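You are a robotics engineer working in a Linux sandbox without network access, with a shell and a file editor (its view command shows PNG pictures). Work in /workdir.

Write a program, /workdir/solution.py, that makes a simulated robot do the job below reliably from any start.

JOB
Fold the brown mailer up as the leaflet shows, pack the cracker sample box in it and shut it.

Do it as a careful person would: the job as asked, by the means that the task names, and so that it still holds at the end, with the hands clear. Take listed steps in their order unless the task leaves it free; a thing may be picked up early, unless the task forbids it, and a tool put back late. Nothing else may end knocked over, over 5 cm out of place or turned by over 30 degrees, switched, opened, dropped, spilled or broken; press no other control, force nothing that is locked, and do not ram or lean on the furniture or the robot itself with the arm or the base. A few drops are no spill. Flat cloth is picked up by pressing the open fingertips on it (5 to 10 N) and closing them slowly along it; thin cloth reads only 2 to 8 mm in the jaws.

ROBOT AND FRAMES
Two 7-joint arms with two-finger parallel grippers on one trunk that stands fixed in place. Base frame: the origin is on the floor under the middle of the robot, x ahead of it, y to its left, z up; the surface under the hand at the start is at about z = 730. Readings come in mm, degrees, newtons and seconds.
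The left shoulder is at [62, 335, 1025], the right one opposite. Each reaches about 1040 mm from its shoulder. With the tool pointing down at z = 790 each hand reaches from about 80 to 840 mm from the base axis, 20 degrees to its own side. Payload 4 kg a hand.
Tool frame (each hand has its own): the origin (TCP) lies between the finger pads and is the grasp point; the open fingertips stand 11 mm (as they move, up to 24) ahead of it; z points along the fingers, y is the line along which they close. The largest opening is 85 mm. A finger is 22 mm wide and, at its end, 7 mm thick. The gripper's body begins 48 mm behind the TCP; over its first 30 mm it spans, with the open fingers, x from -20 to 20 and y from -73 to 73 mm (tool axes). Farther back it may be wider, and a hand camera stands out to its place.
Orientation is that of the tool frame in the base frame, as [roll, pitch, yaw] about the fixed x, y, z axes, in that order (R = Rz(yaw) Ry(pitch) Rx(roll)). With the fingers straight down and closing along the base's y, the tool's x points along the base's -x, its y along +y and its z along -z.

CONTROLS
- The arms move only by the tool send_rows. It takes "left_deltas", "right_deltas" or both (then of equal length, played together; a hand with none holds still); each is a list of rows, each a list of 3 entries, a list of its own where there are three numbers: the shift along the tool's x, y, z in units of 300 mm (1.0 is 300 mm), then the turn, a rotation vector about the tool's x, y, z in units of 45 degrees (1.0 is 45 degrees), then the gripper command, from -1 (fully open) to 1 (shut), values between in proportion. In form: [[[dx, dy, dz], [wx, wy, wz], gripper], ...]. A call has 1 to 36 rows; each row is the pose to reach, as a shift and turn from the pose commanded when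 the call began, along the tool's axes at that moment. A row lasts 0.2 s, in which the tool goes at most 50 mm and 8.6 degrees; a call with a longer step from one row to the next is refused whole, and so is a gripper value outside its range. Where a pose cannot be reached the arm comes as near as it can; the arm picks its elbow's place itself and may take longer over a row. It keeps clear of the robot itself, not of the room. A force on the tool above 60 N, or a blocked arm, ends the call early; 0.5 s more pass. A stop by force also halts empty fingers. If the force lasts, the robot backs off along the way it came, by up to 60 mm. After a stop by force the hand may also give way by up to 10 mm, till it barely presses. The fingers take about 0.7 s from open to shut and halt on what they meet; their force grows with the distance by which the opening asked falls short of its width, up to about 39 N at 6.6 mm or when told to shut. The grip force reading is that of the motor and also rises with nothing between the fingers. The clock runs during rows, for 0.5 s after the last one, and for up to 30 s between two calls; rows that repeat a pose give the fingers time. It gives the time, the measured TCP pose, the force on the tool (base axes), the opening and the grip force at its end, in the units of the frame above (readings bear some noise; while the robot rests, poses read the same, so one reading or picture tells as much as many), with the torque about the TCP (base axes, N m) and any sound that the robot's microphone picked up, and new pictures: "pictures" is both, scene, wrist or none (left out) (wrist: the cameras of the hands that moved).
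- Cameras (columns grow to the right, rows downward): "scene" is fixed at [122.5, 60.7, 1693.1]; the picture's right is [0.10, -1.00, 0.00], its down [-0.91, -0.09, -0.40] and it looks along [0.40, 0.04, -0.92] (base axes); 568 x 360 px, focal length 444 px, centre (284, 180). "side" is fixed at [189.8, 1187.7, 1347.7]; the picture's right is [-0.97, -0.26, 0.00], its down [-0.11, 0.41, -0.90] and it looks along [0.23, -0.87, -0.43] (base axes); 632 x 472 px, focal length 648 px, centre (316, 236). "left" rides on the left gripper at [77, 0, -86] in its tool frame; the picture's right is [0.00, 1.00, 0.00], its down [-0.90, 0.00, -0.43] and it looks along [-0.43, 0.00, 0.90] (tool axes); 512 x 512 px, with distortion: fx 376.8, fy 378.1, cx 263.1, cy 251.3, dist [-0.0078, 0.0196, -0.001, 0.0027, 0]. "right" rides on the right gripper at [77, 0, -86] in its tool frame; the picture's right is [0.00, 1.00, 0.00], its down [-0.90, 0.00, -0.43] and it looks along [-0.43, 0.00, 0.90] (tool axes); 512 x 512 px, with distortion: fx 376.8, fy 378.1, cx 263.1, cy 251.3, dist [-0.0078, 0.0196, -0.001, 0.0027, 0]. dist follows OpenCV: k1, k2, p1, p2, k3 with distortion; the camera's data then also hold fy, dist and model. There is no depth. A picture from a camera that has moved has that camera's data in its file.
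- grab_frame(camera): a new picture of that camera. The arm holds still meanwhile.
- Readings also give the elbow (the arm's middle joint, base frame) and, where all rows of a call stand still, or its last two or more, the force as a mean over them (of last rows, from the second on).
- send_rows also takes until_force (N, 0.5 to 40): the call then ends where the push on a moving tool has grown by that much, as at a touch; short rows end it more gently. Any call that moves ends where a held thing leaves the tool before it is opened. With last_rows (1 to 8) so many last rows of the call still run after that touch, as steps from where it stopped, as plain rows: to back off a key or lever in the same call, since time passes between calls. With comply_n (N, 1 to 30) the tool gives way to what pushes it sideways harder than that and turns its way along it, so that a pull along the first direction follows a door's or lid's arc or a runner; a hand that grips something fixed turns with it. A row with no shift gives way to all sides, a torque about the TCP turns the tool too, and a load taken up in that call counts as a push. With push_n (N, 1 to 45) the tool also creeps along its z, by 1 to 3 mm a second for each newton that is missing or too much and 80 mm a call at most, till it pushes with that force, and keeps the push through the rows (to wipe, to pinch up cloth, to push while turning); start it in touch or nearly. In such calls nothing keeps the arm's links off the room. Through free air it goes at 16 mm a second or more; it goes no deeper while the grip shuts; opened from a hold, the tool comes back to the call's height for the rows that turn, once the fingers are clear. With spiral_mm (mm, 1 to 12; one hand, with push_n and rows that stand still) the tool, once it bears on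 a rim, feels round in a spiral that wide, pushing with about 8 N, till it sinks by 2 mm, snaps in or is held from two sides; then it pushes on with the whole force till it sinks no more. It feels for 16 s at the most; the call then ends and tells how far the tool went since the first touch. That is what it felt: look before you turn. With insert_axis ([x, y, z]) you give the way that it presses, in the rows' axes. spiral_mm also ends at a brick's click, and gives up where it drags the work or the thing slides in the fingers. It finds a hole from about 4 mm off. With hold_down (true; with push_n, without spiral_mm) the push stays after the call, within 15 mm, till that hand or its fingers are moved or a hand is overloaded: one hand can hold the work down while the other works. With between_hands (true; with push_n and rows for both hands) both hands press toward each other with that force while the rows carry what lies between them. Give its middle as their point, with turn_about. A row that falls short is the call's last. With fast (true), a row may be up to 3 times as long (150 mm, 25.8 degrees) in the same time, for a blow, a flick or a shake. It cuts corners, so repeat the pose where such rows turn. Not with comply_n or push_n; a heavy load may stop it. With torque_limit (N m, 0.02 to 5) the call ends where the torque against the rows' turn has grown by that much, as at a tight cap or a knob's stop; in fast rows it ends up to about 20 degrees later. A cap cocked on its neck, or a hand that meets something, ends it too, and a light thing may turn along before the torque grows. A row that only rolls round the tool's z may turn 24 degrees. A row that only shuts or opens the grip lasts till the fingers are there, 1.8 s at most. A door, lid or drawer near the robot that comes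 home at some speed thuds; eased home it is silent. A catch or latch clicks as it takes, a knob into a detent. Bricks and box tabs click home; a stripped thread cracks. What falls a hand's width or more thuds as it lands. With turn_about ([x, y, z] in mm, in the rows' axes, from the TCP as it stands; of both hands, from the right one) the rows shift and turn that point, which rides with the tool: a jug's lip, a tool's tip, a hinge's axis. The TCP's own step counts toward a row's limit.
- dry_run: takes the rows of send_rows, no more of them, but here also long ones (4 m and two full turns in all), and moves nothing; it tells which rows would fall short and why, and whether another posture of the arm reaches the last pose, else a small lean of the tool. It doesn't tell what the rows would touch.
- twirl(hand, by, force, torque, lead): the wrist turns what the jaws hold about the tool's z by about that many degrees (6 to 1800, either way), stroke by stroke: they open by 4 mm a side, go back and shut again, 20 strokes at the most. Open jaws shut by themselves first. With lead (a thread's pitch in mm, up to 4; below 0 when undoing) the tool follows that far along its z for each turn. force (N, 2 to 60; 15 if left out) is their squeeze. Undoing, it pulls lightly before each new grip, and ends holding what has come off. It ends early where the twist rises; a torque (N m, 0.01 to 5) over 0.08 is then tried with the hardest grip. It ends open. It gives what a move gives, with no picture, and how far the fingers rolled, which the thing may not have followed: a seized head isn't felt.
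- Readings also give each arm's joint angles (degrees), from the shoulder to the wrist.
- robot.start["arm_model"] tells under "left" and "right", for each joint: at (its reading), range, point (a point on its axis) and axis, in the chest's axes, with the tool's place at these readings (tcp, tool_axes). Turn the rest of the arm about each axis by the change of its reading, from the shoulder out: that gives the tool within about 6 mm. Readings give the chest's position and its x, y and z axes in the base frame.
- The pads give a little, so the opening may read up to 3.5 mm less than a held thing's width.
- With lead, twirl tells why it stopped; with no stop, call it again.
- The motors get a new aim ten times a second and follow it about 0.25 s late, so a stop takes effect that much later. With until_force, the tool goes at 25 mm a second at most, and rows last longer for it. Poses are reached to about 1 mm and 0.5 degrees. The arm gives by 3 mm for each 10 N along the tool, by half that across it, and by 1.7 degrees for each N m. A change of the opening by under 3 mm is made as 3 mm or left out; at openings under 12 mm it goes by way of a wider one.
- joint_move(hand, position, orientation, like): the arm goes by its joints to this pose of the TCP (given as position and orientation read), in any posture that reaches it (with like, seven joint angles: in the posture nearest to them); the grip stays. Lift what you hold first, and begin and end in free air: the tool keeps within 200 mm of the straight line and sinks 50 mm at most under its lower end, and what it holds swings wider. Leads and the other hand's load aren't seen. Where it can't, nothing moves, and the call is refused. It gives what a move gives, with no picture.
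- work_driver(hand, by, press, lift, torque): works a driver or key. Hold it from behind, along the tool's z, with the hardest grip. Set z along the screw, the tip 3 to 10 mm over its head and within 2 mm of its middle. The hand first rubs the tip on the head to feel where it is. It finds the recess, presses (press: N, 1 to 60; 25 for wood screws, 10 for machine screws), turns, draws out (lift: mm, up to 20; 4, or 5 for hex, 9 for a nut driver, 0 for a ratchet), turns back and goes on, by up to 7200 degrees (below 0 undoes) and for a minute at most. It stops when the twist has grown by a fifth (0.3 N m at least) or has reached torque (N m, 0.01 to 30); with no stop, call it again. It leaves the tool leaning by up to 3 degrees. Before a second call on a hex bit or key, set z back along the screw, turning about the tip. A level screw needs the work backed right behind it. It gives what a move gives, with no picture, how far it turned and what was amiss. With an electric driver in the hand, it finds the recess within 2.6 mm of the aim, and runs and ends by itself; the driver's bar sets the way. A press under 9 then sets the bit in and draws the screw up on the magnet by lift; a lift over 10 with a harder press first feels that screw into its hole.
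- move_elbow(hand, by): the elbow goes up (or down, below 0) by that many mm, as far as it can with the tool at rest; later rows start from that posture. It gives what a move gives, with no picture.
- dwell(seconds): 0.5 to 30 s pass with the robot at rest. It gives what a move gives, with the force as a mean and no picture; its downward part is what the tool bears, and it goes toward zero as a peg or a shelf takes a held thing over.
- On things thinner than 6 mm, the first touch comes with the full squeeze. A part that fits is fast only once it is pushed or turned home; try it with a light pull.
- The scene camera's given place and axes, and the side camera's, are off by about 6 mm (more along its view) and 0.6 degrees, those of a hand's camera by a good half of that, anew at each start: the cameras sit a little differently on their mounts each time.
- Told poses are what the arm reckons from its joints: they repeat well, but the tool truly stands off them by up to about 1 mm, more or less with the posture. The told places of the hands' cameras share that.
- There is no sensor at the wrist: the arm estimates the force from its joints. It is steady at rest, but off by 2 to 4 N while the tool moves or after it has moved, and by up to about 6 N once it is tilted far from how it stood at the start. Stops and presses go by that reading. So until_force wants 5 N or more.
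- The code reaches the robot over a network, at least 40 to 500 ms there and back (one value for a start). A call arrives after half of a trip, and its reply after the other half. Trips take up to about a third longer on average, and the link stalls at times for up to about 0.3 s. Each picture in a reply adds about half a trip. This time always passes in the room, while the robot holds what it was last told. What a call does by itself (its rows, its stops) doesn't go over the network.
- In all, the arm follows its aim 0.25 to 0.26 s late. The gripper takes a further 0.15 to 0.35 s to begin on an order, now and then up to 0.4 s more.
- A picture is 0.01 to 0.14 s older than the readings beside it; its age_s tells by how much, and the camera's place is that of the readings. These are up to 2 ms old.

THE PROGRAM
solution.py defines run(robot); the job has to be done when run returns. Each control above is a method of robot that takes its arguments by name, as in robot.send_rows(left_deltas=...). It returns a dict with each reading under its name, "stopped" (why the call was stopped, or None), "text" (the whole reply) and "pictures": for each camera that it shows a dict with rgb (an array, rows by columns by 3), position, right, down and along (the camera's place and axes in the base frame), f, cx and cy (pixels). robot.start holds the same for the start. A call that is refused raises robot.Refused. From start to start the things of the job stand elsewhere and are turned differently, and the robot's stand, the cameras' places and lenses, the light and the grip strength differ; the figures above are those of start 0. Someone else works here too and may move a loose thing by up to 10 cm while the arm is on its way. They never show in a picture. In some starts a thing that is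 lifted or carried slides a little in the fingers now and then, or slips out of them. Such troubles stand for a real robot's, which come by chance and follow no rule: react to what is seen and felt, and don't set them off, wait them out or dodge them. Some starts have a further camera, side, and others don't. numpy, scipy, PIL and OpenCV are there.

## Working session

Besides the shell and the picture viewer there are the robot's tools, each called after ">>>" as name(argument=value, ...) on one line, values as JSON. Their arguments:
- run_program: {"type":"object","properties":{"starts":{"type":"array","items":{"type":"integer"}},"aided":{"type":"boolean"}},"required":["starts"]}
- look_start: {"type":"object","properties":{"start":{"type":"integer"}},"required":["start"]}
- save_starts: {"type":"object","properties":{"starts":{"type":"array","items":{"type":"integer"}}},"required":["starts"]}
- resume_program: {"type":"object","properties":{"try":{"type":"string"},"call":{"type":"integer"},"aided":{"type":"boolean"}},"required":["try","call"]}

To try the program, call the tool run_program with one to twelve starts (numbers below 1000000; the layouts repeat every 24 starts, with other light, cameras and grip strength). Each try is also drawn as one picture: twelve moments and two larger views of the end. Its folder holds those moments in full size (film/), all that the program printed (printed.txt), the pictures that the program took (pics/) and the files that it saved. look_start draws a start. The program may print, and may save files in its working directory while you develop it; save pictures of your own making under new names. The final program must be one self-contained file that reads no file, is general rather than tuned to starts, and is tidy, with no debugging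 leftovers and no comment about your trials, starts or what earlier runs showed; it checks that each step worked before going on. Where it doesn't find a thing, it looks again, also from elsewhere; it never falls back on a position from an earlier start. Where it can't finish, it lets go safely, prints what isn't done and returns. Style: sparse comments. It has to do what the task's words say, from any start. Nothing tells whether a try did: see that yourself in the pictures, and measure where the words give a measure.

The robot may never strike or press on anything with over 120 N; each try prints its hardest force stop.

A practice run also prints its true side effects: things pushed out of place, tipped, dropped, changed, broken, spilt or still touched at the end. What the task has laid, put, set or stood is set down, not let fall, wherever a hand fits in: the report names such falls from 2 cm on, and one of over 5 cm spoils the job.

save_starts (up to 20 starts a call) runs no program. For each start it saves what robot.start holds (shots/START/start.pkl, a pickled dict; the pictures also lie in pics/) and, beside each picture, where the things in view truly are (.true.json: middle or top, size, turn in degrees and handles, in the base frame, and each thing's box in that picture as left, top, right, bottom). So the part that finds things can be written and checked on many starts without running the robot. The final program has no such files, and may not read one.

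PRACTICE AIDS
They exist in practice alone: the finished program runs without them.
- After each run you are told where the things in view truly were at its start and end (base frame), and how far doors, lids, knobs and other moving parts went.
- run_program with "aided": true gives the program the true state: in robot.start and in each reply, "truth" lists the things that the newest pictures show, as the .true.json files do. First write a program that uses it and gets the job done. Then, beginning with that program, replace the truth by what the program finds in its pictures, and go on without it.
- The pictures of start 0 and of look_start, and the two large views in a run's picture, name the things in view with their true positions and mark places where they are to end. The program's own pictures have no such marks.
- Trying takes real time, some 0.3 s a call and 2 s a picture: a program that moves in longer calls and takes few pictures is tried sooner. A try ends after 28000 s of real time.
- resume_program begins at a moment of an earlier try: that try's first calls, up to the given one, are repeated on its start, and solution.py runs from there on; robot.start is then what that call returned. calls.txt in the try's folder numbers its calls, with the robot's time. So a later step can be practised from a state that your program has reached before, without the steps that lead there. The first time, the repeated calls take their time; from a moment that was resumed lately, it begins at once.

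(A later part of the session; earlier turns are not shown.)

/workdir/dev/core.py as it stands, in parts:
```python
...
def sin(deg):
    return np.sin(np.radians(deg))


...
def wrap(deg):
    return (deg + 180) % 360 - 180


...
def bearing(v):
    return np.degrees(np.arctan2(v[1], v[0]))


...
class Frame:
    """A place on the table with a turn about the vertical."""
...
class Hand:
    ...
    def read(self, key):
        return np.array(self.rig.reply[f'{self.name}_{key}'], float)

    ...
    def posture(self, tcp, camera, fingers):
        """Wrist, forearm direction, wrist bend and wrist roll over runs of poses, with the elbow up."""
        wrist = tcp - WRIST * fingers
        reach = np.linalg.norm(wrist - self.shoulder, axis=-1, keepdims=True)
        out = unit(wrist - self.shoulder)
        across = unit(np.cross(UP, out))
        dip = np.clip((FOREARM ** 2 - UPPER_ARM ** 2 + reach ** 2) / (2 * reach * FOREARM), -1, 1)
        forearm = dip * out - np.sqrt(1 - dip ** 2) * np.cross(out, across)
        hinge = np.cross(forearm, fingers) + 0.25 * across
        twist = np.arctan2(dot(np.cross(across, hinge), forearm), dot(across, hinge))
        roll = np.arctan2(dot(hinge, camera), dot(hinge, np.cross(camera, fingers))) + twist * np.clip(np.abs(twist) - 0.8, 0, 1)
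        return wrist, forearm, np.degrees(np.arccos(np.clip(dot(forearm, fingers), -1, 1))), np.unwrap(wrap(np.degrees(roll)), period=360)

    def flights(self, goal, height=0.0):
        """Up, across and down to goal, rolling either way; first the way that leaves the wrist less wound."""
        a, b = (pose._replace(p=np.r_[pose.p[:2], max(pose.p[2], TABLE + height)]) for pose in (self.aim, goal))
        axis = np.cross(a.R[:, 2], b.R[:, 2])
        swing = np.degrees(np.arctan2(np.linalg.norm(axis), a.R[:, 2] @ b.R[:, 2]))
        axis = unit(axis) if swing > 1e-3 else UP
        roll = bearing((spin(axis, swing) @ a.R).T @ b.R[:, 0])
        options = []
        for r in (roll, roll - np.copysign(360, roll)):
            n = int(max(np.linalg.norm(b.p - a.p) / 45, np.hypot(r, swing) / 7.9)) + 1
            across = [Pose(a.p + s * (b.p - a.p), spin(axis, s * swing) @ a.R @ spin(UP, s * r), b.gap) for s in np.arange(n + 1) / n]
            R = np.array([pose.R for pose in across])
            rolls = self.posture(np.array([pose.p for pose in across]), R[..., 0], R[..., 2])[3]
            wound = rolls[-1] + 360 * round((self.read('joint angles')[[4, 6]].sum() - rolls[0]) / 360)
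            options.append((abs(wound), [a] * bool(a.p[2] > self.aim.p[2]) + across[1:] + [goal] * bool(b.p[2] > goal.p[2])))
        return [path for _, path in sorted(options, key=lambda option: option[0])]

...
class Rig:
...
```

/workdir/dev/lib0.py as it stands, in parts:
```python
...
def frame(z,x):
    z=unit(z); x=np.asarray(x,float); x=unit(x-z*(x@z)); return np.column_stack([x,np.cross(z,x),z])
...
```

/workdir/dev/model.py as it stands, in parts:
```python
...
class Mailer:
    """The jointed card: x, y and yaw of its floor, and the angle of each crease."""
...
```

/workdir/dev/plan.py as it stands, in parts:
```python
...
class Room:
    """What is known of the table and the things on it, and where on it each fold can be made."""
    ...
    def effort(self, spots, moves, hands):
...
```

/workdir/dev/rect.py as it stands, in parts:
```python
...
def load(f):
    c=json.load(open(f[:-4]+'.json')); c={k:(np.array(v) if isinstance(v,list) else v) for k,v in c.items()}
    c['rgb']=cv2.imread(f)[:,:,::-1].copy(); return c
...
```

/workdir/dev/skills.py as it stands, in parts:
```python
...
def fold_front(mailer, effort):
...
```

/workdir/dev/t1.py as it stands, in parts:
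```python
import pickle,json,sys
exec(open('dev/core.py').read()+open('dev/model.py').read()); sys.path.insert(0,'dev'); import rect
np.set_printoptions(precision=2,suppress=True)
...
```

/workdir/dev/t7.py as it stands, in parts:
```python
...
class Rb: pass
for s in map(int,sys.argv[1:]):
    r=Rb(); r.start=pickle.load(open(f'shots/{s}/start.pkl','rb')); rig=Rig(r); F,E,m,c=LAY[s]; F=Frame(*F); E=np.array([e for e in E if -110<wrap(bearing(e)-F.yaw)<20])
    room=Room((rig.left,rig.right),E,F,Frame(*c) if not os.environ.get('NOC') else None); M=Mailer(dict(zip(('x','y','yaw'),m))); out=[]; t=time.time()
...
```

```bash
cd /workdir && python3 - <<'EOF'
s=open('dev/core.py').read()
s=s.replace("round((self.read('joint angles')[[4, 6]].sum() - rolls[0]) / 360)","round((-self.side * self.read('joint angles')[[4, 6]].sum() - rolls[0]) / 360)")
open('dev/core.py','w').write(s)
EOF
cat > dev/t9.py <<'EOF'
src=open('dev/t7.py').read(); exec(src[:src.index('for s in map')])
_s=strain; LOGS=[]
def strain(v,a,b):
    x=_s(v,a,b)
    if np.size(x) and x.max()>.25: LOGS.append(f'{np.ravel(v)[0]:.0f}({a}..{b})')
    return x
for s in map(int,sys.argv[1:]):
    r=Rb(); r.start=pickle.load(open(f'shots/{s}/start.pkl','rb')); rig=Rig(r); F,E,m,c=LAY[s]; F=Frame(*F); E=np.array([e for e in E if -110<wrap(bearing(e)-F.yaw)<20])
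    room=Room((rig.left,rig.right),E,F,None); M=Mailer(dict(zip(('x','y','yaw'),m))); res=[]
    for k,mv in enumerate(fold_front(M,1)):
        for h in (room.hands,room.hands[::-1]):
            LOGS.clear(); c=room.effort(M.frame.spot[None],mv,h)[0]; res.append((round(float(c),2),k,h[0].name,' '.join(LOGS)))
    print(s,m,*sorted(res)[:3])
EOF
python3 dev/t9.py 4 6 9 10 11 17 20 21 23
```

```text
4 [621.0, 185.0, 103.0] (0.81, 0, 'left', '704(630..725) 142(280..80)') (0.81, 2, 'left', '704(630..725) 142(280..80)') (0.81, 12, 'left', '704(630..725) 142(280..80)')
6 [328.0, 171.0, -97.0] (2.07, 12, 'right', '30(280..80)') (2.73, 14, 'right', '171(115..180) 30(280..80)') (3.97, 12, 'left', '208(350..250) 714(630..725)')
9 [625.0, -137.0, -56.0] (2.79, 4, 'left', '717(630..725) 726(630..725) 147(200..130) 129(280..80)') (2.79, 5, 'left', '717(630..725) 726(630..725) 147(200..130) 129(280..80)') (2.79, 6, 'left', '717(630..725) 726(630..725) 147(200..130) 129(280..80)')
10 [485.0, 226.0, -124.0] (2.39, 20, 'right', '745(630..725) 129(280..80)') (2.39, 21, 'right', '745(630..725) 129(280..80)') (2.5, 22, 'right', '745(630..725) 129(280..80)')
11 [604.0, 284.0, -70.0] (1.63, 9, 'right', '742(630..725)') (1.63, 21, 'right', '742(630..725)') (1.64, 11, 'right', '742(630..725)')
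17 [370.0, 137.0, -132.0] (1.5, 20, 'right', '156(260..130) 85(280..80)') (1.52, 21, 'right', '156(260..130) 85(280..80)') (1.68, 22, 'right', '156(260..130) 85(280..80)')
20 [634.0, -165.0, -66.0] (1.87, 4, 'left', '728(630..725) 703(630..725)') (1.87, 5, 'left', '728(630..725) 703(630..725)') (1.87, 6, 'left', '728(630..725) 703(630..725)')
21 [619.0, 154.0, -115.0] (1.22, 20, 'right', '713(630..725) 690(630..725)') (1.22, 21, 'right', '713(630..725) 690(630..725)') (1.22, 22, 'right', '713(630..725) 690(630..725)')
23 [574.0, 232.0, -123.0] (3.43, 20, 'right', '772(630..725)') (3.43, 21, 'right', '772(630..725)') (3.48, 22, 'right', '772(630..725)')
```

```bash
cd /workdir && sed -i 's/print(s,m,\*sorted(res)\[:3\])/print(s,m,*(sorted(res)[:2] if not os.environ.get("K") else [x for x in res if eval(os.environ["K"])]))/' dev/t9.py; K="x[1] in (4,5,7) and x[2]=='left'" python3 dev/t9.py 23 21 11;  K="x[1] in (8,9,11) and x[2]=='right'" python3 dev/t9.py 9 20
```

```text
23 [574.0, 232.0, -123.0] (107.07, 4, 'left', '275(350..250) 417(115..180) -20(45..10)') (13.55, 5, 'left', '275(350..250) 237(115..180) -20(45..10)') (13.55, 7, 'left', '275(350..250) 237(115..180) -20(45..10)')
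21 [619.0, 154.0, -115.0] (190.98, 4, 'left', '488(115..180) 3(45..10)') (28.07, 5, 'left', '308(115..180) 3(45..10)') (28.07, 7, 'left', '308(115..180) 3(45..10)')
11 [604.0, 284.0, -70.0] (4.02, 4, 'left', '778(630..725)') (5.39, 5, 'left', '190(115..180) 778(630..725)') (5.39, 7, 'left', '190(115..180) 778(630..725)')
9 [625.0, -137.0, -56.0] (169.73, 8, 'right', '475(115..180)') (21.2, 9, 'right', '295(115..180)') (21.2, 11, 'right', '295(115..180)')
20 [634.0, -165.0, -66.0] (195.58, 8, 'right', '492(115..180)') (28.0, 9, 'right', '312(115..180)') (28.0, 11, 'right', '312(115..180)')
```

```bash
cd /workdir && python3 - <<'EOF'
s=open('dev/core.py').read()
s=s.replace(" + 0.25 * across\n","\n")
s=s.replace(" + twist * np.clip(np.abs(twist) - 0.8, 0, 1)\n"," - twist\n        roll += np.sin(twist) * np.linalg.norm(hinge, axis=-1)\n")
open('dev/core.py','w').write(s)
EOF
python3 dev/t9.py 1 3 4 6 9 10 11 17 20 21 22 23;  python3 dev/t7.py 0 2 4 5 7 8 9 11 12 > /tmp/a & python3 dev/t7.py 13 14 16 17 20 21 23 > /tmp/b; wait; cat /tmp/a /tmp/b
```

```text
1 [609.0, 257.0, -125.0] (0.02, 7, 'left', '') (0.02, 19, 'left', '')
3 [573.0, 223.0, 6.0] (0.38, 1, 'right', '699(630..725)') (0.38, 13, 'right', '699(630..725)')
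4 [621.0, 185.0, 103.0] (0.81, 0, 'left', '704(630..725) 142(280..80)') (0.81, 2, 'left', '704(630..725) 142(280..80)')
6 [328.0, 171.0, -97.0] (2.07, 12, 'right', '30(280..80)') (2.73, 14, 'right', '172(115..180) 30(280..80)')
9 [625.0, -137.0, -56.0] (0.01, 11, 'right', '') (0.01, 23, 'right', '')
10 [485.0, 226.0, -124.0] (2.39, 20, 'right', '745(630..725) 129(280..80)') (2.39, 21, 'right', '745(630..725) 129(280..80)')
11 [604.0, 284.0, -70.0] (1.63, 9, 'right', '742(630..725)') (1.63, 11, 'right', '742(630..725)')
17 [370.0, 137.0, -132.0] (1.5, 20, 'right', '156(260..130) 85(280..80)') (1.52, 21, 'right', '156(260..130) 85(280..80)')
20 [634.0, -165.0, -66.0] (0.04, 11, 'right', '') (0.04, 23, 'right', '')
21 [619.0, 154.0, -115.0] (0.11, 19, 'left', '') (0.12, 17, 'left', '')
22 [586.0, 89.0, -131.0] (0.04, 19, 'left', '') (0.13, 7, 'left', '')
23 [574.0, 232.0, -123.0] (0.42, 19, 'left', '275(350..250)') (0.64, 18, 'left', '275(350..250)')
0 Fr0.0 >1[490 150 10]Bl0.2 >1[ 580 150 -100]er0.2 el0.0 sr0.0 sl0.2 pl0.0 >1[460 0 -90]wr0.2 wl0.0 >1[ 520 120 -150]tr0.2 Lr0.1 4s
2 Fr0.4 >1[580 120 0]Bl0.2 >1[ 520 270 -110]er0.2 el0.0 sr0.0 >1[ 580 60 -100]sl0.2 pl0.0 wr0.2 >1[580 0 -60]wl0.2 tl0.0 >1[580 0 -10]Ll0.2 4s
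4 Fl0.8 >1[580 90 0]Bl0.2 >1[580 -60 -90]er0.3 el0.0 sr0.0 sl0.0 pr0.0 >1[460 0 -90]wr0.2 wl0.0 >1[ 520 120 -150]tr0.2 Lr0.1 3s
5 Fl0.1 >1[580 -90 150]Br0.3 >1[610 -60 -90]er0.2 el0.0 >1[ 610 -30 -110]sr0.2 >1[ 640 -120 -90]sl0.2 pr0.0 >1[ 580 0 -130]wr0.2 >1[520 -90 -70]wl0.2 tl0.0 >1[520 -90 -20]Ll0.2 4s
7 Fr0.1 >1[ 550 -120 -20]Bl0.9 >1[ 640 30 -100]er0.6 el0.1 sr0.0 >1[ 430 -120 -120]sl0.2 pl0.0 wr0.1 >1[ 460 -120 -80]wl0.1 tl0.1 >1[ 460 -150 -20]Ll0.2 4s
8 Fl0.2 >1[640 -30 170]Br1.4 >1[ 640 -30 -100]er0.2 el0.1 sr0.0 >1[ 460 -150 -120]sl0.2 pl0.0 wr0.0 >1[ 460 -150 -80]wl0.2 tl0.0 >1[ 460 -150 -20]Ll0.2 3s
9 Fr1.8 >1[ 550 -150 -20]Bl1.3 >1[ 640 0 -100]er0.5 el0.1 >1[ 670 30 -100]sr0.2 >1[ 640 -120 -90]sl0.2 pr0.0 >1[ 580 -30 -130]wr0.2 >1[520 -90 -70]wl0.2 tl0.0 >1[520 -90 -20]Ll0.2 5s
11 Fr1.7 >1[610 150 0]Bl0.8 >1[550 150 110]el0.2 >1[ 610 90 -100]el0.2 sr0.0 sl0.2 pl0.0 >1[460 60 -90]wr0.2 wl0.0 >1[ 520 120 -150]tr0.2 Lr0.1 4s
12 Fl0.1 >1[670 90 0]Bl0.9 >1[ 640 270 -110]er0.2 >1[ 490 120 -130]el0.2 >1[ 700 180 -100]sr0.5 >1[610 120 -90]sl0.2 pl0.0 >1[460 0 -90]wr0.2 wl0.0 >1[ 520 -120 -30]tl0.2 Ll0.1 5s
13 Fr0.8 >2[640 30 170]Br0.8 >2[610 -90 120]el0.3 >1[ 610 -30 -100]el0.2 sr0.0 >1[ 610 -120 -90]sl0.2 pr0.0 >1[ 550 -90 -130]wr0.2 >1[520 -90 -70]wl0.2 tl0.0 >1[520 -90 -20]Ll0.2 5s
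14 Fl0.2 >1[610 120 0]Bl0.4 >1[ 580 270 -100]er0.2 el0.2 >1[ 670 210 -100]sr0.3 >1[610 120 -90]sl0.2 pl0.0 >1[460 60 -90]wr0.2 wl0.0 >1[ 520 120 -150]tr0.2 Lr0.1 4s
16 Fr0.1 >1[550 120 0]Bl0.2 >1[ 520 210 -100]er0.2 el0.0 sr0.0 >1[ 550 30 -100]sl0.2 pl0.0 wr0.0 >1[580 0 -60]wl0.2 tl0.0 >1[580 0 -10]Ll0.2 5s
17 Fr1.7 >1[430 60 0]Bl0.2 >1[ 550 120 -100]er0.3 el0.0 sr0.0 sl0.3 pl0.0 wr0.2 >1[550 -30 -70]wl0.1 tl0.1 >1[520 -60 -20]Ll0.2 3s
20 Fr0.2 >2[640 -30 160]Br0.6 >1[640 -30 -90]er0.2 el0.0 >1[ 640 -30 -100]sr0.2 >1[ 580 -150 -100]sl0.2 pr0.0 >1[ 550 -120 -130]wr0.2 >1[520 -90 -70]wl0.2 tl0.0 >1[ 490 -120 -20]Ll0.2 4s
21 Fl0.3 >2[670 30 0]Bl1.1 >2[ 640 180 -100]er0.4 el0.3 >1[670 120 -90]sr0.2 sl0.2 pl0.0 >1[430 -60 -90]wr0.2 wl0.1 tl0.3 >1[490 -90 -20]Ll0.2 5s
23 Fl0.6 >1[640 90 0]Bl0.3 >1[ 640 270 -110]er0.2 >1[ 520 150 -110]el0.2 sr0.0 >1[610 150 -90]sl0.2 pl0.0 >1[460 60 -90]wr0.2 wl0.0 >1[ 520 120 -150]tr0.2 Lr0.1 4s
```

```bash
cd /workdir; ls dev runs | head -120; wc -l dev/{core,model,sight,fit,skills,plan,dbg,mk}.py; cat dev/core.py dev/mk.py dev/dbg.py
```

```text
dev:
core.py
crop.py
dbg.py
e1.py
e10.py
e11.py
e12.py
e13.py
e14.py
e15.py
e16.py
e17.py
e18.py
e2.py
e3.py
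e4.py
e5.py
e6.py
e7.py
e8.py
e9.py
fit.py
hh.py
layouts.pkl
lib0.py
map.py
mk.py
model.py
mont.py
plan.py
rect.py
s1.py
s2.py
sight.py
skills.py
t1.py
t2.py
t3.py
t4.py
t5.py
t6.py
t7.py
t8.py
t9.py
x.py
y.py

runs:
003_start0
004_start21
005_start21
006_start21
007_start22
008_start2
009_start5
010_start5
011_start5
012_start5
012_start7
013_start5
014_start5
015_start5
016_start20
016_start29
016_start5
016_start53
016_start7
017_start5
018_start2
019_start2
020_start2
021_start2
022_start2
023_start2
024_start2
025_start2
026_start2
027_start2
028_start2
029_start2
030_start2
031_start2
032_start2
033_start2
034_start2
035_start2
036_start2
037_start2
038_start2
039_start2
040_start2
041_start2
042_start2
043_start2
044_start2
045_start14
045_start5
045_start6
046_start2
  232 dev/core.py
   81 dev/model.py
   73 dev/sight.py
   91 dev/fit.py
  234 dev/skills.py
  155 dev/plan.py
   22 dev/dbg.py
    8 dev/mk.py
  896 total
import re
from collections import namedtuple
from itertools import product

import cv2
import numpy as np
from scipy.optimize import least_squares
from scipy.spatial.transform import Rotation

TABLE = 730.0
UP = np.array([0.0, 0.0, 1.0])
JOINT_STIFFNESS = np.array([1200.0] * 4 + [400.0] * 3)
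UPPER_ARM, FOREARM, WRIST = 421.0, 314.0, 309.0
TOOL_GIVE = np.array([0.15, 0.15, 0.3])

Pose = namedtuple('Pose', 'p R gap force', defaults=[None])


class Failed(Exception):
    pass


def sin(deg):
    return np.sin(np.radians(deg))


def cos(deg):
    return np.cos(np.radians(deg))


def wrap(deg):
    return (deg + 180) % 360 - 180


def unit(v):
    return np.asarray(v, float) / np.linalg.norm(v, axis=-1, keepdims=True)


def dot(a, b):
    return np.einsum('...i,...i', a, b)


def heading(deg):
    return np.array([cos(deg), sin(deg), 0.0])


def bearing(v):
    return np.degrees(np.arctan2(v[1], v[0]))


def spin(axis, deg):
    x, y, z = axis
    k = np.array([[0, -z, y], [z, 0, -x], [-y, x, 0]], float)
    return np.eye(3) + sin(deg) * k + (1 - cos(deg)) * k @ k


def tip_length(gap):
    return np.sqrt(57 ** 2 - (gap / 2 - 5.2) ** 2) - 32.4


def attitude(camera, lean=0.0, toward=None):
    """Fingers down, camera on the given bearing, then the hand leant toward a bearing."""
    x = heading(camera)
    return spin(heading((camera if toward is None else toward) + 90), lean) @ np.column_stack([x, np.cross(x, UP), -UP])


def tip(p, R, gap=0.0, at=(0.0, 0.0), force=None):
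    """The pose that puts the point `at` of the fingertips' end face on p."""
    return Pose(np.asarray(p, float) - R @ [at[0], at[1], tip_length(gap)], R, gap, force)


class Frame:
    """A place on the table with a turn about the vertical."""

    def __init__(self, x, y, yaw):
        self.o, self.yaw, self.R = np.array([x, y, TABLE]), wrap(yaw), spin(UP, yaw)
        self.spot = np.array([x, y, self.yaw])

    def point(self, p):
        return np.asarray(p, float) @ self.R.T + self.o

    def local(self, p):
        return (np.asarray(p, float) - self.o) @ self.R

    def carry(self, pose):
        return Pose(self.point(pose.p), self.R @ pose.R, pose.gap, None if pose.force is None else self.R @ pose.force)


class Hand:
    def __init__(self, rig, name):
        self.rig, self.name, self.side = rig, name, 1 if name == 'left' else -1
        start = rig.robot.start
        model = start['arm_model'][name]
        axes, chest = np.array(start['chest axes']), np.array(start['chest position'])
        self.zero, self.limits = np.array(model['at']), np.array(model['range'])
        self.points = np.array(model['point']) @ axes + chest
        self.axes = np.array([unit(a) for a in model['axis']]) @ axes
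        self.tcp, self.tool = np.array(model['tcp']) @ axes + chest, (np.array(model['tool_axes']) @ axes).T
        self.shoulder = self.points[1]
        self.aim = self.pose

    def read(self, key):
        return np.array(self.rig.reply[f'{self.name}_{key}'], float)

    @property
    def pose(self):
        R = Rotation.from_euler('xyz', self.read('orientation'), degrees=True).as_matrix()
        return Pose(self.read('position'), R, float(self.read('grip_width')))

    def forward(self, q):
        R, t, points, axes = np.eye(3), np.zeros(3), [], []
        for point, axis, turn in zip(self.points, self.axes, q - self.zero):
            points.append(R @ point + t)
            axes.append(R @ axis)
            R = R @ spin(axis, turn)
            t = points[-1] - R @ point
        p, points, axes = R @ self.tcp + t, np.array(points), np.array(axes)
        return p, R @ self.tool, points, np.vstack([np.cross(axes, p - points).T, axes.T])

    def solve(self, pose, q=None):
        q = self.read('joint angles') if q is None else np.array(q, float)
        scale = np.array([1 / 300] * 3 + [1] * 3)
        for _ in range(20):
            p, R, _, J = self.forward(q)
            error = scale * np.r_[pose.p - p, Rotation.from_matrix(pose.R @ R.T).as_rotvec()]
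            if error @ error < 1e-6:
                break
            J = J * scale[:, None]
            step = np.degrees(J.T @ np.linalg.solve(J @ J.T + 1e-3 * np.eye(6), error))
            q += step * min(1, 20 / np.abs(step).max())
        return q

    def pressing(self, pose):
        """The aim at which the yielding arm stands at pose and exerts its force."""
        force = pose.force
        if force is None:
            return pose
        J = self.forward(self.solve(pose))[3]
        give = J @ (J[:3].T @ force / 1000 / JOINT_STIFFNESS)
        return Pose(pose.p + give[:3] + pose.R @ (TOOL_GIVE * (pose.R.T @ force)),
                    Rotation.from_rotvec(give[3:]).as_matrix() @ pose.R, pose.gap)

    def line(self, poses, step=45.0, turn=8.0, start=None):
        last, path = start or self.aim, []
        for pose in poses:
            twist = Rotation.from_matrix(last.R.T @ pose.R).as_rotvec()
            n = int(max(np.linalg.norm(pose.p - last.p) / step, np.degrees(np.linalg.norm(twist)) / turn) - 1e-6) + 1
            for s in np.arange(1, n + 1) / n:
                path.append(Pose(last.p + s * (pose.p - last.p), last.R @ Rotation.from_rotvec(s * twist).as_matrix(), pose.gap))
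            last = pose
        return path

    def posture(self, tcp, camera, fingers):
        """Wrist, forearm direction, wrist bend and wrist roll over runs of poses, with the elbow up."""
        wrist = tcp - WRIST * fingers
        reach = np.linalg.norm(wrist - self.shoulder, axis=-1, keepdims=True)
        out = unit(wrist - self.shoulder)
        across = unit(np.cross(UP, out))
        dip = np.clip((FOREARM ** 2 - UPPER_ARM ** 2 + reach ** 2) / (2 * reach * FOREARM), -1, 1)
        forearm = dip * out - np.sqrt(1 - dip ** 2) * np.cross(out, across)
        hinge = np.cross(forearm, fingers)
        twist = np.arctan2(dot(np.cross(across, hinge), forearm), dot(across, hinge))
        roll = np.arctan2(dot(hinge, camera), dot(hinge, np.cross(camera, fingers))) - twist
        roll += np.sin(twist) * np.linalg.norm(hinge, axis=-1)
        return wrist, forearm, np.degrees(np.arccos(np.clip(dot(forearm, fingers), -1, 1))), np.unwrap(wrap(np.degrees(roll)), period=360)

    def flights(self, goal, height=0.0):
        """Up, across and down to goal, rolling either way; first the way that leaves the wrist less wound."""
        a, b = (pose._replace(p=np.r_[pose.p[:2], max(pose.p[2], TABLE + height)]) for pose in (self.aim, goal))
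        axis = np.cross(a.R[:, 2], b.R[:, 2])
        swing = np.degrees(np.arctan2(np.linalg.norm(axis), a.R[:, 2] @ b.R[:, 2]))
        axis = unit(axis) if swing > 1e-3 else UP
        roll = bearing((spin(axis, swing) @ a.R).T @ b.R[:, 0])
        options = []
        for r in (roll, roll - np.copysign(360, roll)):
            n = int(max(np.linalg.norm(b.p - a.p) / 45, np.hypot(r, swing) / 7.9)) + 1
            across = [Pose(a.p + s * (b.p - a.p), spin(axis, s * swing) @ a.R @ spin(UP, s * r), b.gap) for s in np.arange(n + 1) / n]
            R = np.array([pose.R for pose in across])
            rolls = self.posture(np.array([pose.p for pose in across]), R[..., 0], R[..., 2])[3]
            wound = rolls[-1] + 360 * round((-self.side * self.read('joint angles')[[4, 6]].sum() - rolls[0]) / 360)
            options.append((abs(wound), [a] * bool(a.p[2] > self.aim.p[2]) + across[1:] + [goal] * bool(b.p[2] > goal.p[2])))
        return [path for _, path in sorted(options, key=lambda option: option[0])]

    def reaches(self, path):
        sample = [path[i] for i in np.unique(np.linspace(0, len(path) - 1, 36).round().astype(int))]
        try:
            text = self.rig.robot.dry_run(**{f'{self.name}_deltas': self.rows(sample)})['text']
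        except self.rig.robot.Refused:
            return False
        if not text.startswith('every'): print('   dry', text[:230])  #DEV
        return 'fall short' not in text or 'other arm' in text

    def rows(self, path):
        p, R = self.aim[:2]
        return [[(R.T @ (pose.p - p) / 300).tolist(),
                 (Rotation.from_matrix(R.T @ pose.R).as_rotvec(degrees=True) / 45).tolist(),
                 float(np.clip(1 - pose.gap / 42.5, -1, 1))] for pose in path]

    def go(self, *poses, step=45.0, turn=8.0, **options):
        return self.rig.play({self: self.line(poses, step, turn)}, **options)


class Rig:
    def __init__(self, robot):
        self.robot, self.reply = robot, robot.start
        self.left, self.right = Hand(self, 'left'), Hand(self, 'right')
        restore(self)  #DEV

    def play(self, paths, carrying=False, **options):
        """Plays the hands' paths together; False if the robot stopped short."""
        n, done = max(map(len, paths.values())), 0
        paths = {hand: path + path[-1:] * (n - len(path)) for hand, path in paths.items()}
        while done < n:
            parts = {hand: hand.line(path[done:done + 1], 49, 8.5) for hand, path in paths.items()}
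            lead = max(map(len, parts.values()))
            end = min(n, done + 37 - lead)
            rows = {f'{hand.name}_deltas': hand.rows(part + part[-1:] * (lead - len(part)) + paths[hand][done + 1:end])
                    for hand, part in parts.items()}
            self.reply = self.robot.send_rows(**rows, **options)
            stopped, text = self.reply['stopped'], self.reply['text']
            if stopped:
                paths = {hand: paths.get(hand, [hand.aim] * n) for hand in (self.left, self.right)}
            for hand, path in paths.items():
                hand.aim = path[end - 1]
                if stopped or f'{hand.name} hand out of reach' in text:
                    hand.aim = hand.pose._replace(gap=hand.aim.gap)
            trace(self)  #DEV
            # Card that springs off both fingertips is reported like a lost load.
            if stopped and (carrying or 'left the tool' not in stopped):
                return False
            done = min(done + max(1, int(re.search(r'stopped in row (\d+)', text)[1]) - lead), n - 1) if stopped else end
        return True
import sys,pickle,base64,os
parts=[a for a in sys.argv[1:] if a.endswith('.py')]; rest=[a for a in sys.argv[1:] if not a.endswith('.py')]
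saved=''
if rest:
    d='runs/'+rest[0]; t=[float(l.split()[1]) for l in open(d+'/calls.txt') if l.split()[0]==rest[1]][0]
    log=pickle.load(open(d+'/aims.pkl','rb')); k=max(x for x in log if x<=t+.45); print('aim from',k,'for',t)
    saved=base64.b64encode(pickle.dumps(log[k])).decode()
open('solution.py','w').write(''.join(open('dev/'+p).read() for p in ['core.py','dbg.py']+parts)+f'\nSAVED={saved!r}\n')


np.set_printoptions(suppress=True,precision=1,linewidth=200)
SHORT={'brown mailer '+a:b for a,b in {'front wall':'F','back wall':'B','lid':'L','tuck flap':'T','left front ear':'lfe','right front ear':'rfe','left back ear':'lbe','right back ear':'rbe','left outer wall':'lo','left wall top':'lt','left inner wall':'li','right outer wall':'ro','right wall top':'rt','right inner wall':'ri','left lid wing':'lw','right lid wing':'rw'}.items()}
def things(r):
    return {x['name']:x for x in r.get('truth') or []}
def true_frame(rig):
    m=things(rig.reply)['brown mailer']; return Frame(*m['centre'][:2],m['yaw'])
def true_angles(rig):
    t=things(rig.reply); return {v:t[k]['now'] for k,v in SHORT.items() if k in t}
import pickle,base64
LOG={}
def restore(rig):
    if SAVED:
        for h,a in zip((rig.left,rig.right),pickle.loads(base64.b64decode(SAVED))): h.aim=Pose(*a)
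def trace(rig):
    LOG[rig.reply['time']]=(tuple(rig.left.aim),tuple(rig.right.aim)); pickle.dump(LOG,open('aims.pkl','wb'))
    for l in rig.reply['text'].split('\n'):
        if not l.startswith(('left_','right_','chest','time','truth','left joints','right joints')): print('   >>',l[:200])
def show(tag,hand,M,keys,at=(0,0)):
    p,R,g=hand.pose; a=true_angles(hand.rig); m=things(hand.rig.reply).get('brown mailer')
    print(f"{hand.rig.reply['time']:.0f}s",tag,np.round(M.local(p+R@[at[0],at[1],tip_length(g)]),0).astype(int),'F',np.round(hand.read('contact_force')@M.R).astype(int),' '.join(f"{k}={a[k]:.0f}" for k in keys.split() if k in a),*((np.round(M.local(m['centre'])).astype(int),m['yaw'],m['tilt']) if m else ()))
```

```bash
cd /workdir; cat dev/model.py dev/sight.py dev/fit.py
```

```text
def card_panels():
    """name: (parent, point on the crease, bearing away from the crease, outline), all on the flat blank."""
    def box(x0, x1, y0, y1):
        return [(x0, y0), (x1, y0), (x1, y1), (x0, y1)]

    tuck = [(82, 234.1), (82, 264), (76, 276), (62, 281.5)]
    panels = {'floor': (None, (0, 0), 0, box(-98.3, 98.3, -61.4, 61.4)),
              'front': ('floor', (0, -61.4), -90, box(-95, 95, -114.5, -61.4)),
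              'back': ('floor', (0, 61.4), 90, box(-95, 95, 61.4, 114.1)),
              'lid': ('back', (0, 114.1), 90, box(-87, 87, 114.1, 234.1)),
              'tuck': ('lid', (0, 234.1), 90, tuck + [(-x, y) for x, y in tuck[::-1]])}
    ear = [(95, 63.5), (152.5, 63.5), (152.5, 97), (128, 110), (95, 113)]
    for s, side in SIDES.items():
        half = {'front ear': ('front', 95, [(x, -y) for x, y in ear]),
                'back ear': ('back', 95, ear),
                'wing': ('lid', 87, [(87, 116), (101, 123.5), (113, 135.5), (123, 151.5), (131, 168), (131, 213), (87, 228)]),
                'outer': ('floor', 98.3, box(98.3, 151.3, -61.4, 61.4)),
                'top': (f'{side} outer', 151.3, box(151.3, 158.2, -58.5, 58.5)),
                'inner': (f'{side} top', 158.2, [(158.2, -58.5), (209.5, -56), (209.5, 56), (158.2, 58.5)]),
                'front tab': (f'{side} inner', 209.5, box(209.5, 211.6, -43, -22)),
                'back tab': (f'{side} inner', 209.5, box(209.5, 211.6, 22, 43))}
        for name, (parent, crease, outline) in half.items():
            panels[f'{side} {name}'] = (parent, (s * crease, 0), 90 - 90 * s, [(s * x, y) for x, y in outline])
    return {name: (parent, np.array([*at, CARD / 2]), heading(away - 90), np.c_[outline, np.full(len(outline), CARD / 2)])
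            for name, (parent, at, away, outline) in panels.items()}


def card_edges():
    """Rows of panel number, point and direction along all panel edges."""
    rows = []
    for i, (_, _, _, outline) in enumerate(PANELS.values()):
        for a, b in zip(outline, np.roll(outline, -1, 0)):
            n = int(np.linalg.norm(b - a) / 6)
            rows += [[i, *(a + (b - a) * (k + 0.5) / n), *unit(b - a)] for k in range(n)]
    return np.array(rows)


CARD = 2.6
SIDES = {1: 'right', -1: 'left'}
PANELS = card_panels()
EDGES = card_edges()
CORNERS = np.array([[i, x, y, z] for i, panel in enumerate(PANELS.values()) for x, y, _ in panel[3] for z in (0, CARD)])


class Mailer:
    """The jointed card: x, y and yaw of its floor, and the angle of each crease."""

    def __init__(self, values):
        self.values = dict.fromkeys(PANELS, 0.0) | values
        self.frame = Frame(self['x'], self['y'], self['yaw'])
        placed = {None: (self.frame.R, self.frame.o)}
        for name, (parent, at, axis, _) in PANELS.items():
            R, t = placed[parent]
            turned = R @ spin(axis, self[name]) if self[name] else R
            placed[name] = turned, t + (R - turned) @ at
        self.R, self.t = (np.array([placed[name][k] for name in PANELS]) for k in (0, 1))

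    def __getitem__(self, name):
        return self.values[name]

    def changed(self, values):
        return Mailer(self.values | values)

    def place(self, panel, points):
        return np.einsum('...ij,...j->...i', self.R[panel], points) + self.t[panel]

    def corners(self, name):
        return self.place(list(PANELS).index(name), PANELS[name][3])

    def rim(self, rows=slice(None), face=0.0):
        return self.place(EDGES[rows, 0].astype(int), EDGES[rows, 1:4] + np.multiply.outer(face, CARD / 2 * UP))

    def silhouette(self, view):
        mask = np.zeros(view.warmth.shape, np.uint8)
        corners = self.place(CORNERS[:, 0].astype(int), CORNERS[:, 1:])
        pixels = np.round(view.project(corners) * 16).astype(np.int32)
        for i in range(len(PANELS)):
            cv2.fillConvexPoly(mask, cv2.convexHull(pixels[CORNERS[:, 0] == i]), 1, shift=4)
        return mask


class View:
    """A picture as log colour channels; mount corrects the camera's told place and axes."""

    def __init__(self, name, picture, mount):
        self.name, self.mount = name, mount
        self.position = np.array(picture['position'])
        self.axes = np.array([picture[key] for key in ('right', 'down', 'along')])
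        self.focal, self.centre = np.array([picture['f'], picture.get('fy', picture['f'])]), np.array([picture['cx'], picture['cy']])
        self.lens = picture.get('dist', [0.0] * 5)
        rgb = cv2.GaussianBlur(np.float32(picture['rgb']), (0, 0), 0.8)
        self.brown, light = rgb @ np.float32([2, -1, -1]), np.log(rgb + 8)
        self.warmth, self.green, self.bright = (light @ np.float32(mix) for mix in ([2, -1, -1], [-1, 2, -1], [1 / 3] * 3))
        self.card = np.float32(np.interp(self.warmth, [0.25, 0.65, 1.3, 1.5], [-1, 1, 1, -1]))
        self.red = np.float32(np.interp(-self.green, [0.1, 0.5], [0, 1]))
        lit = np.clip((self.bright - 3.9) / 0.4, 0, 1)
        self.ink = np.clip(self.warmth - cv2.medianBlur(np.uint8(np.clip(self.warmth * 100 + 100, 0, 255)), 61) / np.float32(100) + 1, 0, 0.25) * 4 * lit
        self.plain = np.where(self.warmth > 0.5, 0, np.interp(self.green, [0.15, 0.4], [1, -2]) * lit + lit - 1).astype(np.float32)

    def project(self, points):
        q = ((points - self.position) @ self.axes.T - self.mount[:3]) @ cv2.Rodrigues(np.radians(self.mount[3:]))[0]
        x, y = (np.clip(q[..., k] / np.maximum(q[..., 2], 1), -20, 20) for k in (0, 1))
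        k1, k2, p1, p2, k3 = self.lens
        r = np.minimum(x * x + y * y, 1.2)
        radial = 1 + r * (k1 + r * (k2 + r * k3)) + 2 * (p1 * y + p2 * x)
        return np.stack([x * radial + p2 * r, y * radial + p1 * r], -1) * self.focal + self.centre

    def at(self, channel, pixels):
        return cv2.remap(getattr(self, channel), np.float32(pixels), None, cv2.INTER_LINEAR, borderValue=np.nan)


def ground(centre, half, cell):
    offsets = np.arange(-half, half + 1, cell)
    return np.stack(np.meshgrid(centre[0] + offsets, centre[1] + offsets, TABLE, indexing='ij'), -1)[:, :, 0]


def overhead(views, channel, grid):
    layers = np.array([view.at(channel, view.project(grid)) for view in views])
    return np.nansum(layers, 0) / np.maximum(np.isfinite(layers).sum(0), 1).astype(np.float32)


def search(views, channel, points, weights, grid, yaws):
    """The frame at which the weighted points best match the channel, and the score there."""
    cell, levels = grid[1, 0, 0] - grid[0, 0, 0], np.round(points[:, 2] / 4) * 4
    pad, n = int(np.hypot(points[:, 0], points[:, 1]).max() / cell) + 1, len(grid)
    maps = {z: np.pad(overhead(views, channel, grid + z * UP), pad) for z in set(levels)}
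    best = None, -np.inf
    for yaw in yaws:
        score = np.zeros((n, n), np.float32)
        for (i, j, _), z, weight in zip(np.round(points @ spin(UP, yaw).T / cell).astype(int) + pad, levels, np.float32(weights)):
            score += weight * maps[z][i:i + n, j:j + n]
        if score.max() > best[1]:
            best = Frame(*grid.reshape(-1, 3)[score.argmax(), :2], yaw), score.max()
    return best[0], best[1] / np.abs(weights).sum()


def search_mailer(views, mailer, grid, yaws):
    spots = [mailer.place(i, 0.4 * outline.mean(0) + 0.6 * outline) for i, (_, _, _, outline) in enumerate(PANELS.values())
             if np.ptp(outline[:, 0]) > 20]
    spots = mailer.frame.local(np.vstack(spots + [mailer.rim(slice(None, None, 12))]))
    frame, score = search(views, 'card', spots, np.ones(len(spots)), grid, yaws)
    return mailer.changed({'x': frame.o[0], 'y': frame.o[1], 'yaw': frame.yaw}), score


def viewpoint(hand, target, swing=0.0, roll=0.0):
    """A pose high above the table, on the hand's own side, whose camera looks at target."""
    R = spin(heading(-90), np.interp(target[0], [420, 700], [0, 20])) @ attitude(hand.side * (90 + swing), 12)
    along = R @ unit([-0.43, 0, 0.9])
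    R = spin(along, -hand.side * roll) @ R
    tips = R @ [-77, 0, 100]
    camera = target + along * (TABLE + 310 - tips[2] - target[2]) / along[2]
    return Pose(camera + R @ [-77, 0, 86], R, 85.0)


def edge_marks(view, mailer, reach):
    """Where the picture shows the card's outline near the model's: edge rows, faces, normals and pixels."""
    rim = mailer.rim()
    middle = view.project(rim)
    along = view.project(mailer.place(EDGES[:, 0].astype(int), EDGES[:, 1:4] + EDGES[:, 4:])) - middle
    normals = along[:, ::-1] * [1, -1] / (np.linalg.norm(along, axis=1, keepdims=True) + 1e-9)
    mask = mailer.silhouette(view)
    covered = [cv2.remap(mask, np.float32(middle[:, None] + s * np.c_[[3, 4, 5, 7]] * normals[:, None]), None, cv2.INTER_NEAREST).any(1)
               for s in (1, -1)]
    normals *= np.where(covered[0], -1, 1)[:, None]
    faces = np.sign(((view.project(mailer.rim(face=1.0)) - middle) * normals).sum(1))
    steps = np.arange(-reach - 2, reach + 2.1, 0.5)
    pixels = view.project(mailer.rim(face=faces))[:, None] + steps[:, None] * normals[:, None]
    warmth = view.at('warmth', pixels)
    inner, outer = warmth[:, :-8], warmth[:, 8:]
    brown = view.at('brown', pixels)
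    drop = np.nan_to_num((brown[:, 2:-6] - brown[:, 6:-2]) * (inner - outer > 0.3) * (inner > 0.4) * (inner < 1.3))
    best, rows = drop.argmax(1), np.arange(len(rim))
    window = brown[rows[:, None], best[:, None] + np.arange(9)]
    share = np.clip((window - window[:, -1:]) / np.maximum(window[:, :1] - window[:, -1:], 1e-3), 0, 1)
    found = pixels[rows, best] + normals * (share.sum(1, keepdims=True) - 0.5) / 2
    good = (covered[0] != covered[1]) & (drop.max(1) > 3)
    return rows[good], faces[good], normals[good], found[good]


def fit(views, mailer, creases=(), mounts=(), reaches=(8, 4, 3)):
    """Fits the mailer's place, these creases and these camera mounts to the outline; also counts the marks that agree."""
    names, first = ['x', 'y', 'yaw', *creases], mailer
    for reach in reaches:
        marks = [edge_marks(view, mailer, reach) for view in views]

        def errors(values):
            trial = mailer.changed(dict(zip(names, values)))
            for mount, value in zip(mounts, values[len(names):].reshape(-1, 6)):
                mount[:] = value
            priors = [[(trial[name] - first[name]) / 20 for name in names]] + [mount / [2, 2, 2, 0.2, 0.2, 0.2] for mount in mounts]
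            return np.concatenate([((view.project(trial.rim(rows, faces)) - found) * normals).sum(1)
                                   for view, (rows, faces, normals, found) in zip(views, marks)] + priors)

        values = np.concatenate([[mailer[name] for name in names], *mounts])
        values = least_squares(errors, values, loss='cauchy', f_scale=reach / 4, x_scale='jac', max_nfev=15, ftol=1e-4).x
        agreeing = np.sum(np.abs(errors(values)[:-len(values)]) < 1.5)
        mailer = mailer.changed(dict(zip(names, values)))
    return mailer, agreeing


def find(views, channel, points, weights, grid):
    frame, _ = search(views, channel, points, weights, grid, range(0, 360, 5))
    return search(views, channel, points, weights, ground(frame.o, 1.5 * np.abs(points[:, :2]).max(), 2), frame.yaw + np.arange(-6, 7))


def find_leaflet(views):
    """The leaflet's stand, known by its three rows of brown drawings on pale paper."""
    marks = []
    for x in (-133, 0, 133):
        for z in (43, 118, 191):
            marks += [(x + dx, z + dz, 1) for dx, dz in ((-16, 0), (16, 0), (0, -9), (0, 9))]
            marks += [(x + dx, z + dz, -1) for dx in (-58, 58) for dz in (-28, 28)]
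    x, z, weights = np.array(marks, float).T
    return find(views, 'ink', np.c_[x, 0.53 * z - 96, z], weights, ground((700, 0), 800, 8))


def find_crackers(views, centre, half):
    """The clear box, known by its off-centre red label and the pink crackers beside that."""
    marks = [(x, y, 28, 1) for x in (-4, 6, 15, 24, 34) for y in (-24, -12, 0, 12, 24)]
    marks += [(x, y, 12, 1) for x in (-2, 15, 32) for y in (-27, 27)]
    marks += [(x, y, 20, 1) for x in (-38, -30, -22) for y in (-10, 0, 10)]
    marks += [(x, y, 28, -1) for x in (-4, 6, 15, 24, 34) for y in (-31, 31)]
    marks += [(x, y, 28, -1) for x in (-11, 41) for y in (-24, -18, 18, 24)]
    marks += [(x, y, 20, -1) for x in (-30, 15, 60) for y in (-52, 52)] + [(x, y, 20, -1) for x in (-68, 62) for y in (-10, 0, 10)]
    marks = np.array(marks, float)
    return find(views, 'red', marks[:, :3], marks[:, 3], ground(centre, half, 5))


def find_table(views, inside):
    """The table's edges around a point on it, as rows of outward normal and offset."""
    cell, n = 8, 85
    plain, best = overhead(views, 'plain', ground(inside, n * cell, cell)), (0, [])
    near = np.hypot(*np.mgrid[-n + 2:n - 1, -n:n + 1]) < n - 3
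    for yaw in np.arange(0, 90, 1.0):
        edges, total = [], 0
        for outward in yaw + np.arange(0, 360, 90):
            turned = cv2.warpAffine(plain, cv2.getRotationMatrix2D((n, n), -outward, 1), plain.shape)
            length = cell * (np.clip(turned[:-4] - turned[4:] - 0.5, 0, 1) * near).sum(1)[n - 2:]
            if length.max() > 200:
                edges.append([*heading(outward), heading(outward) @ inside + cell * length.argmax()])
                total += length.max()
        best = max(best, (total, edges))
    return np.array(best[1]).reshape(-1, 4)
```

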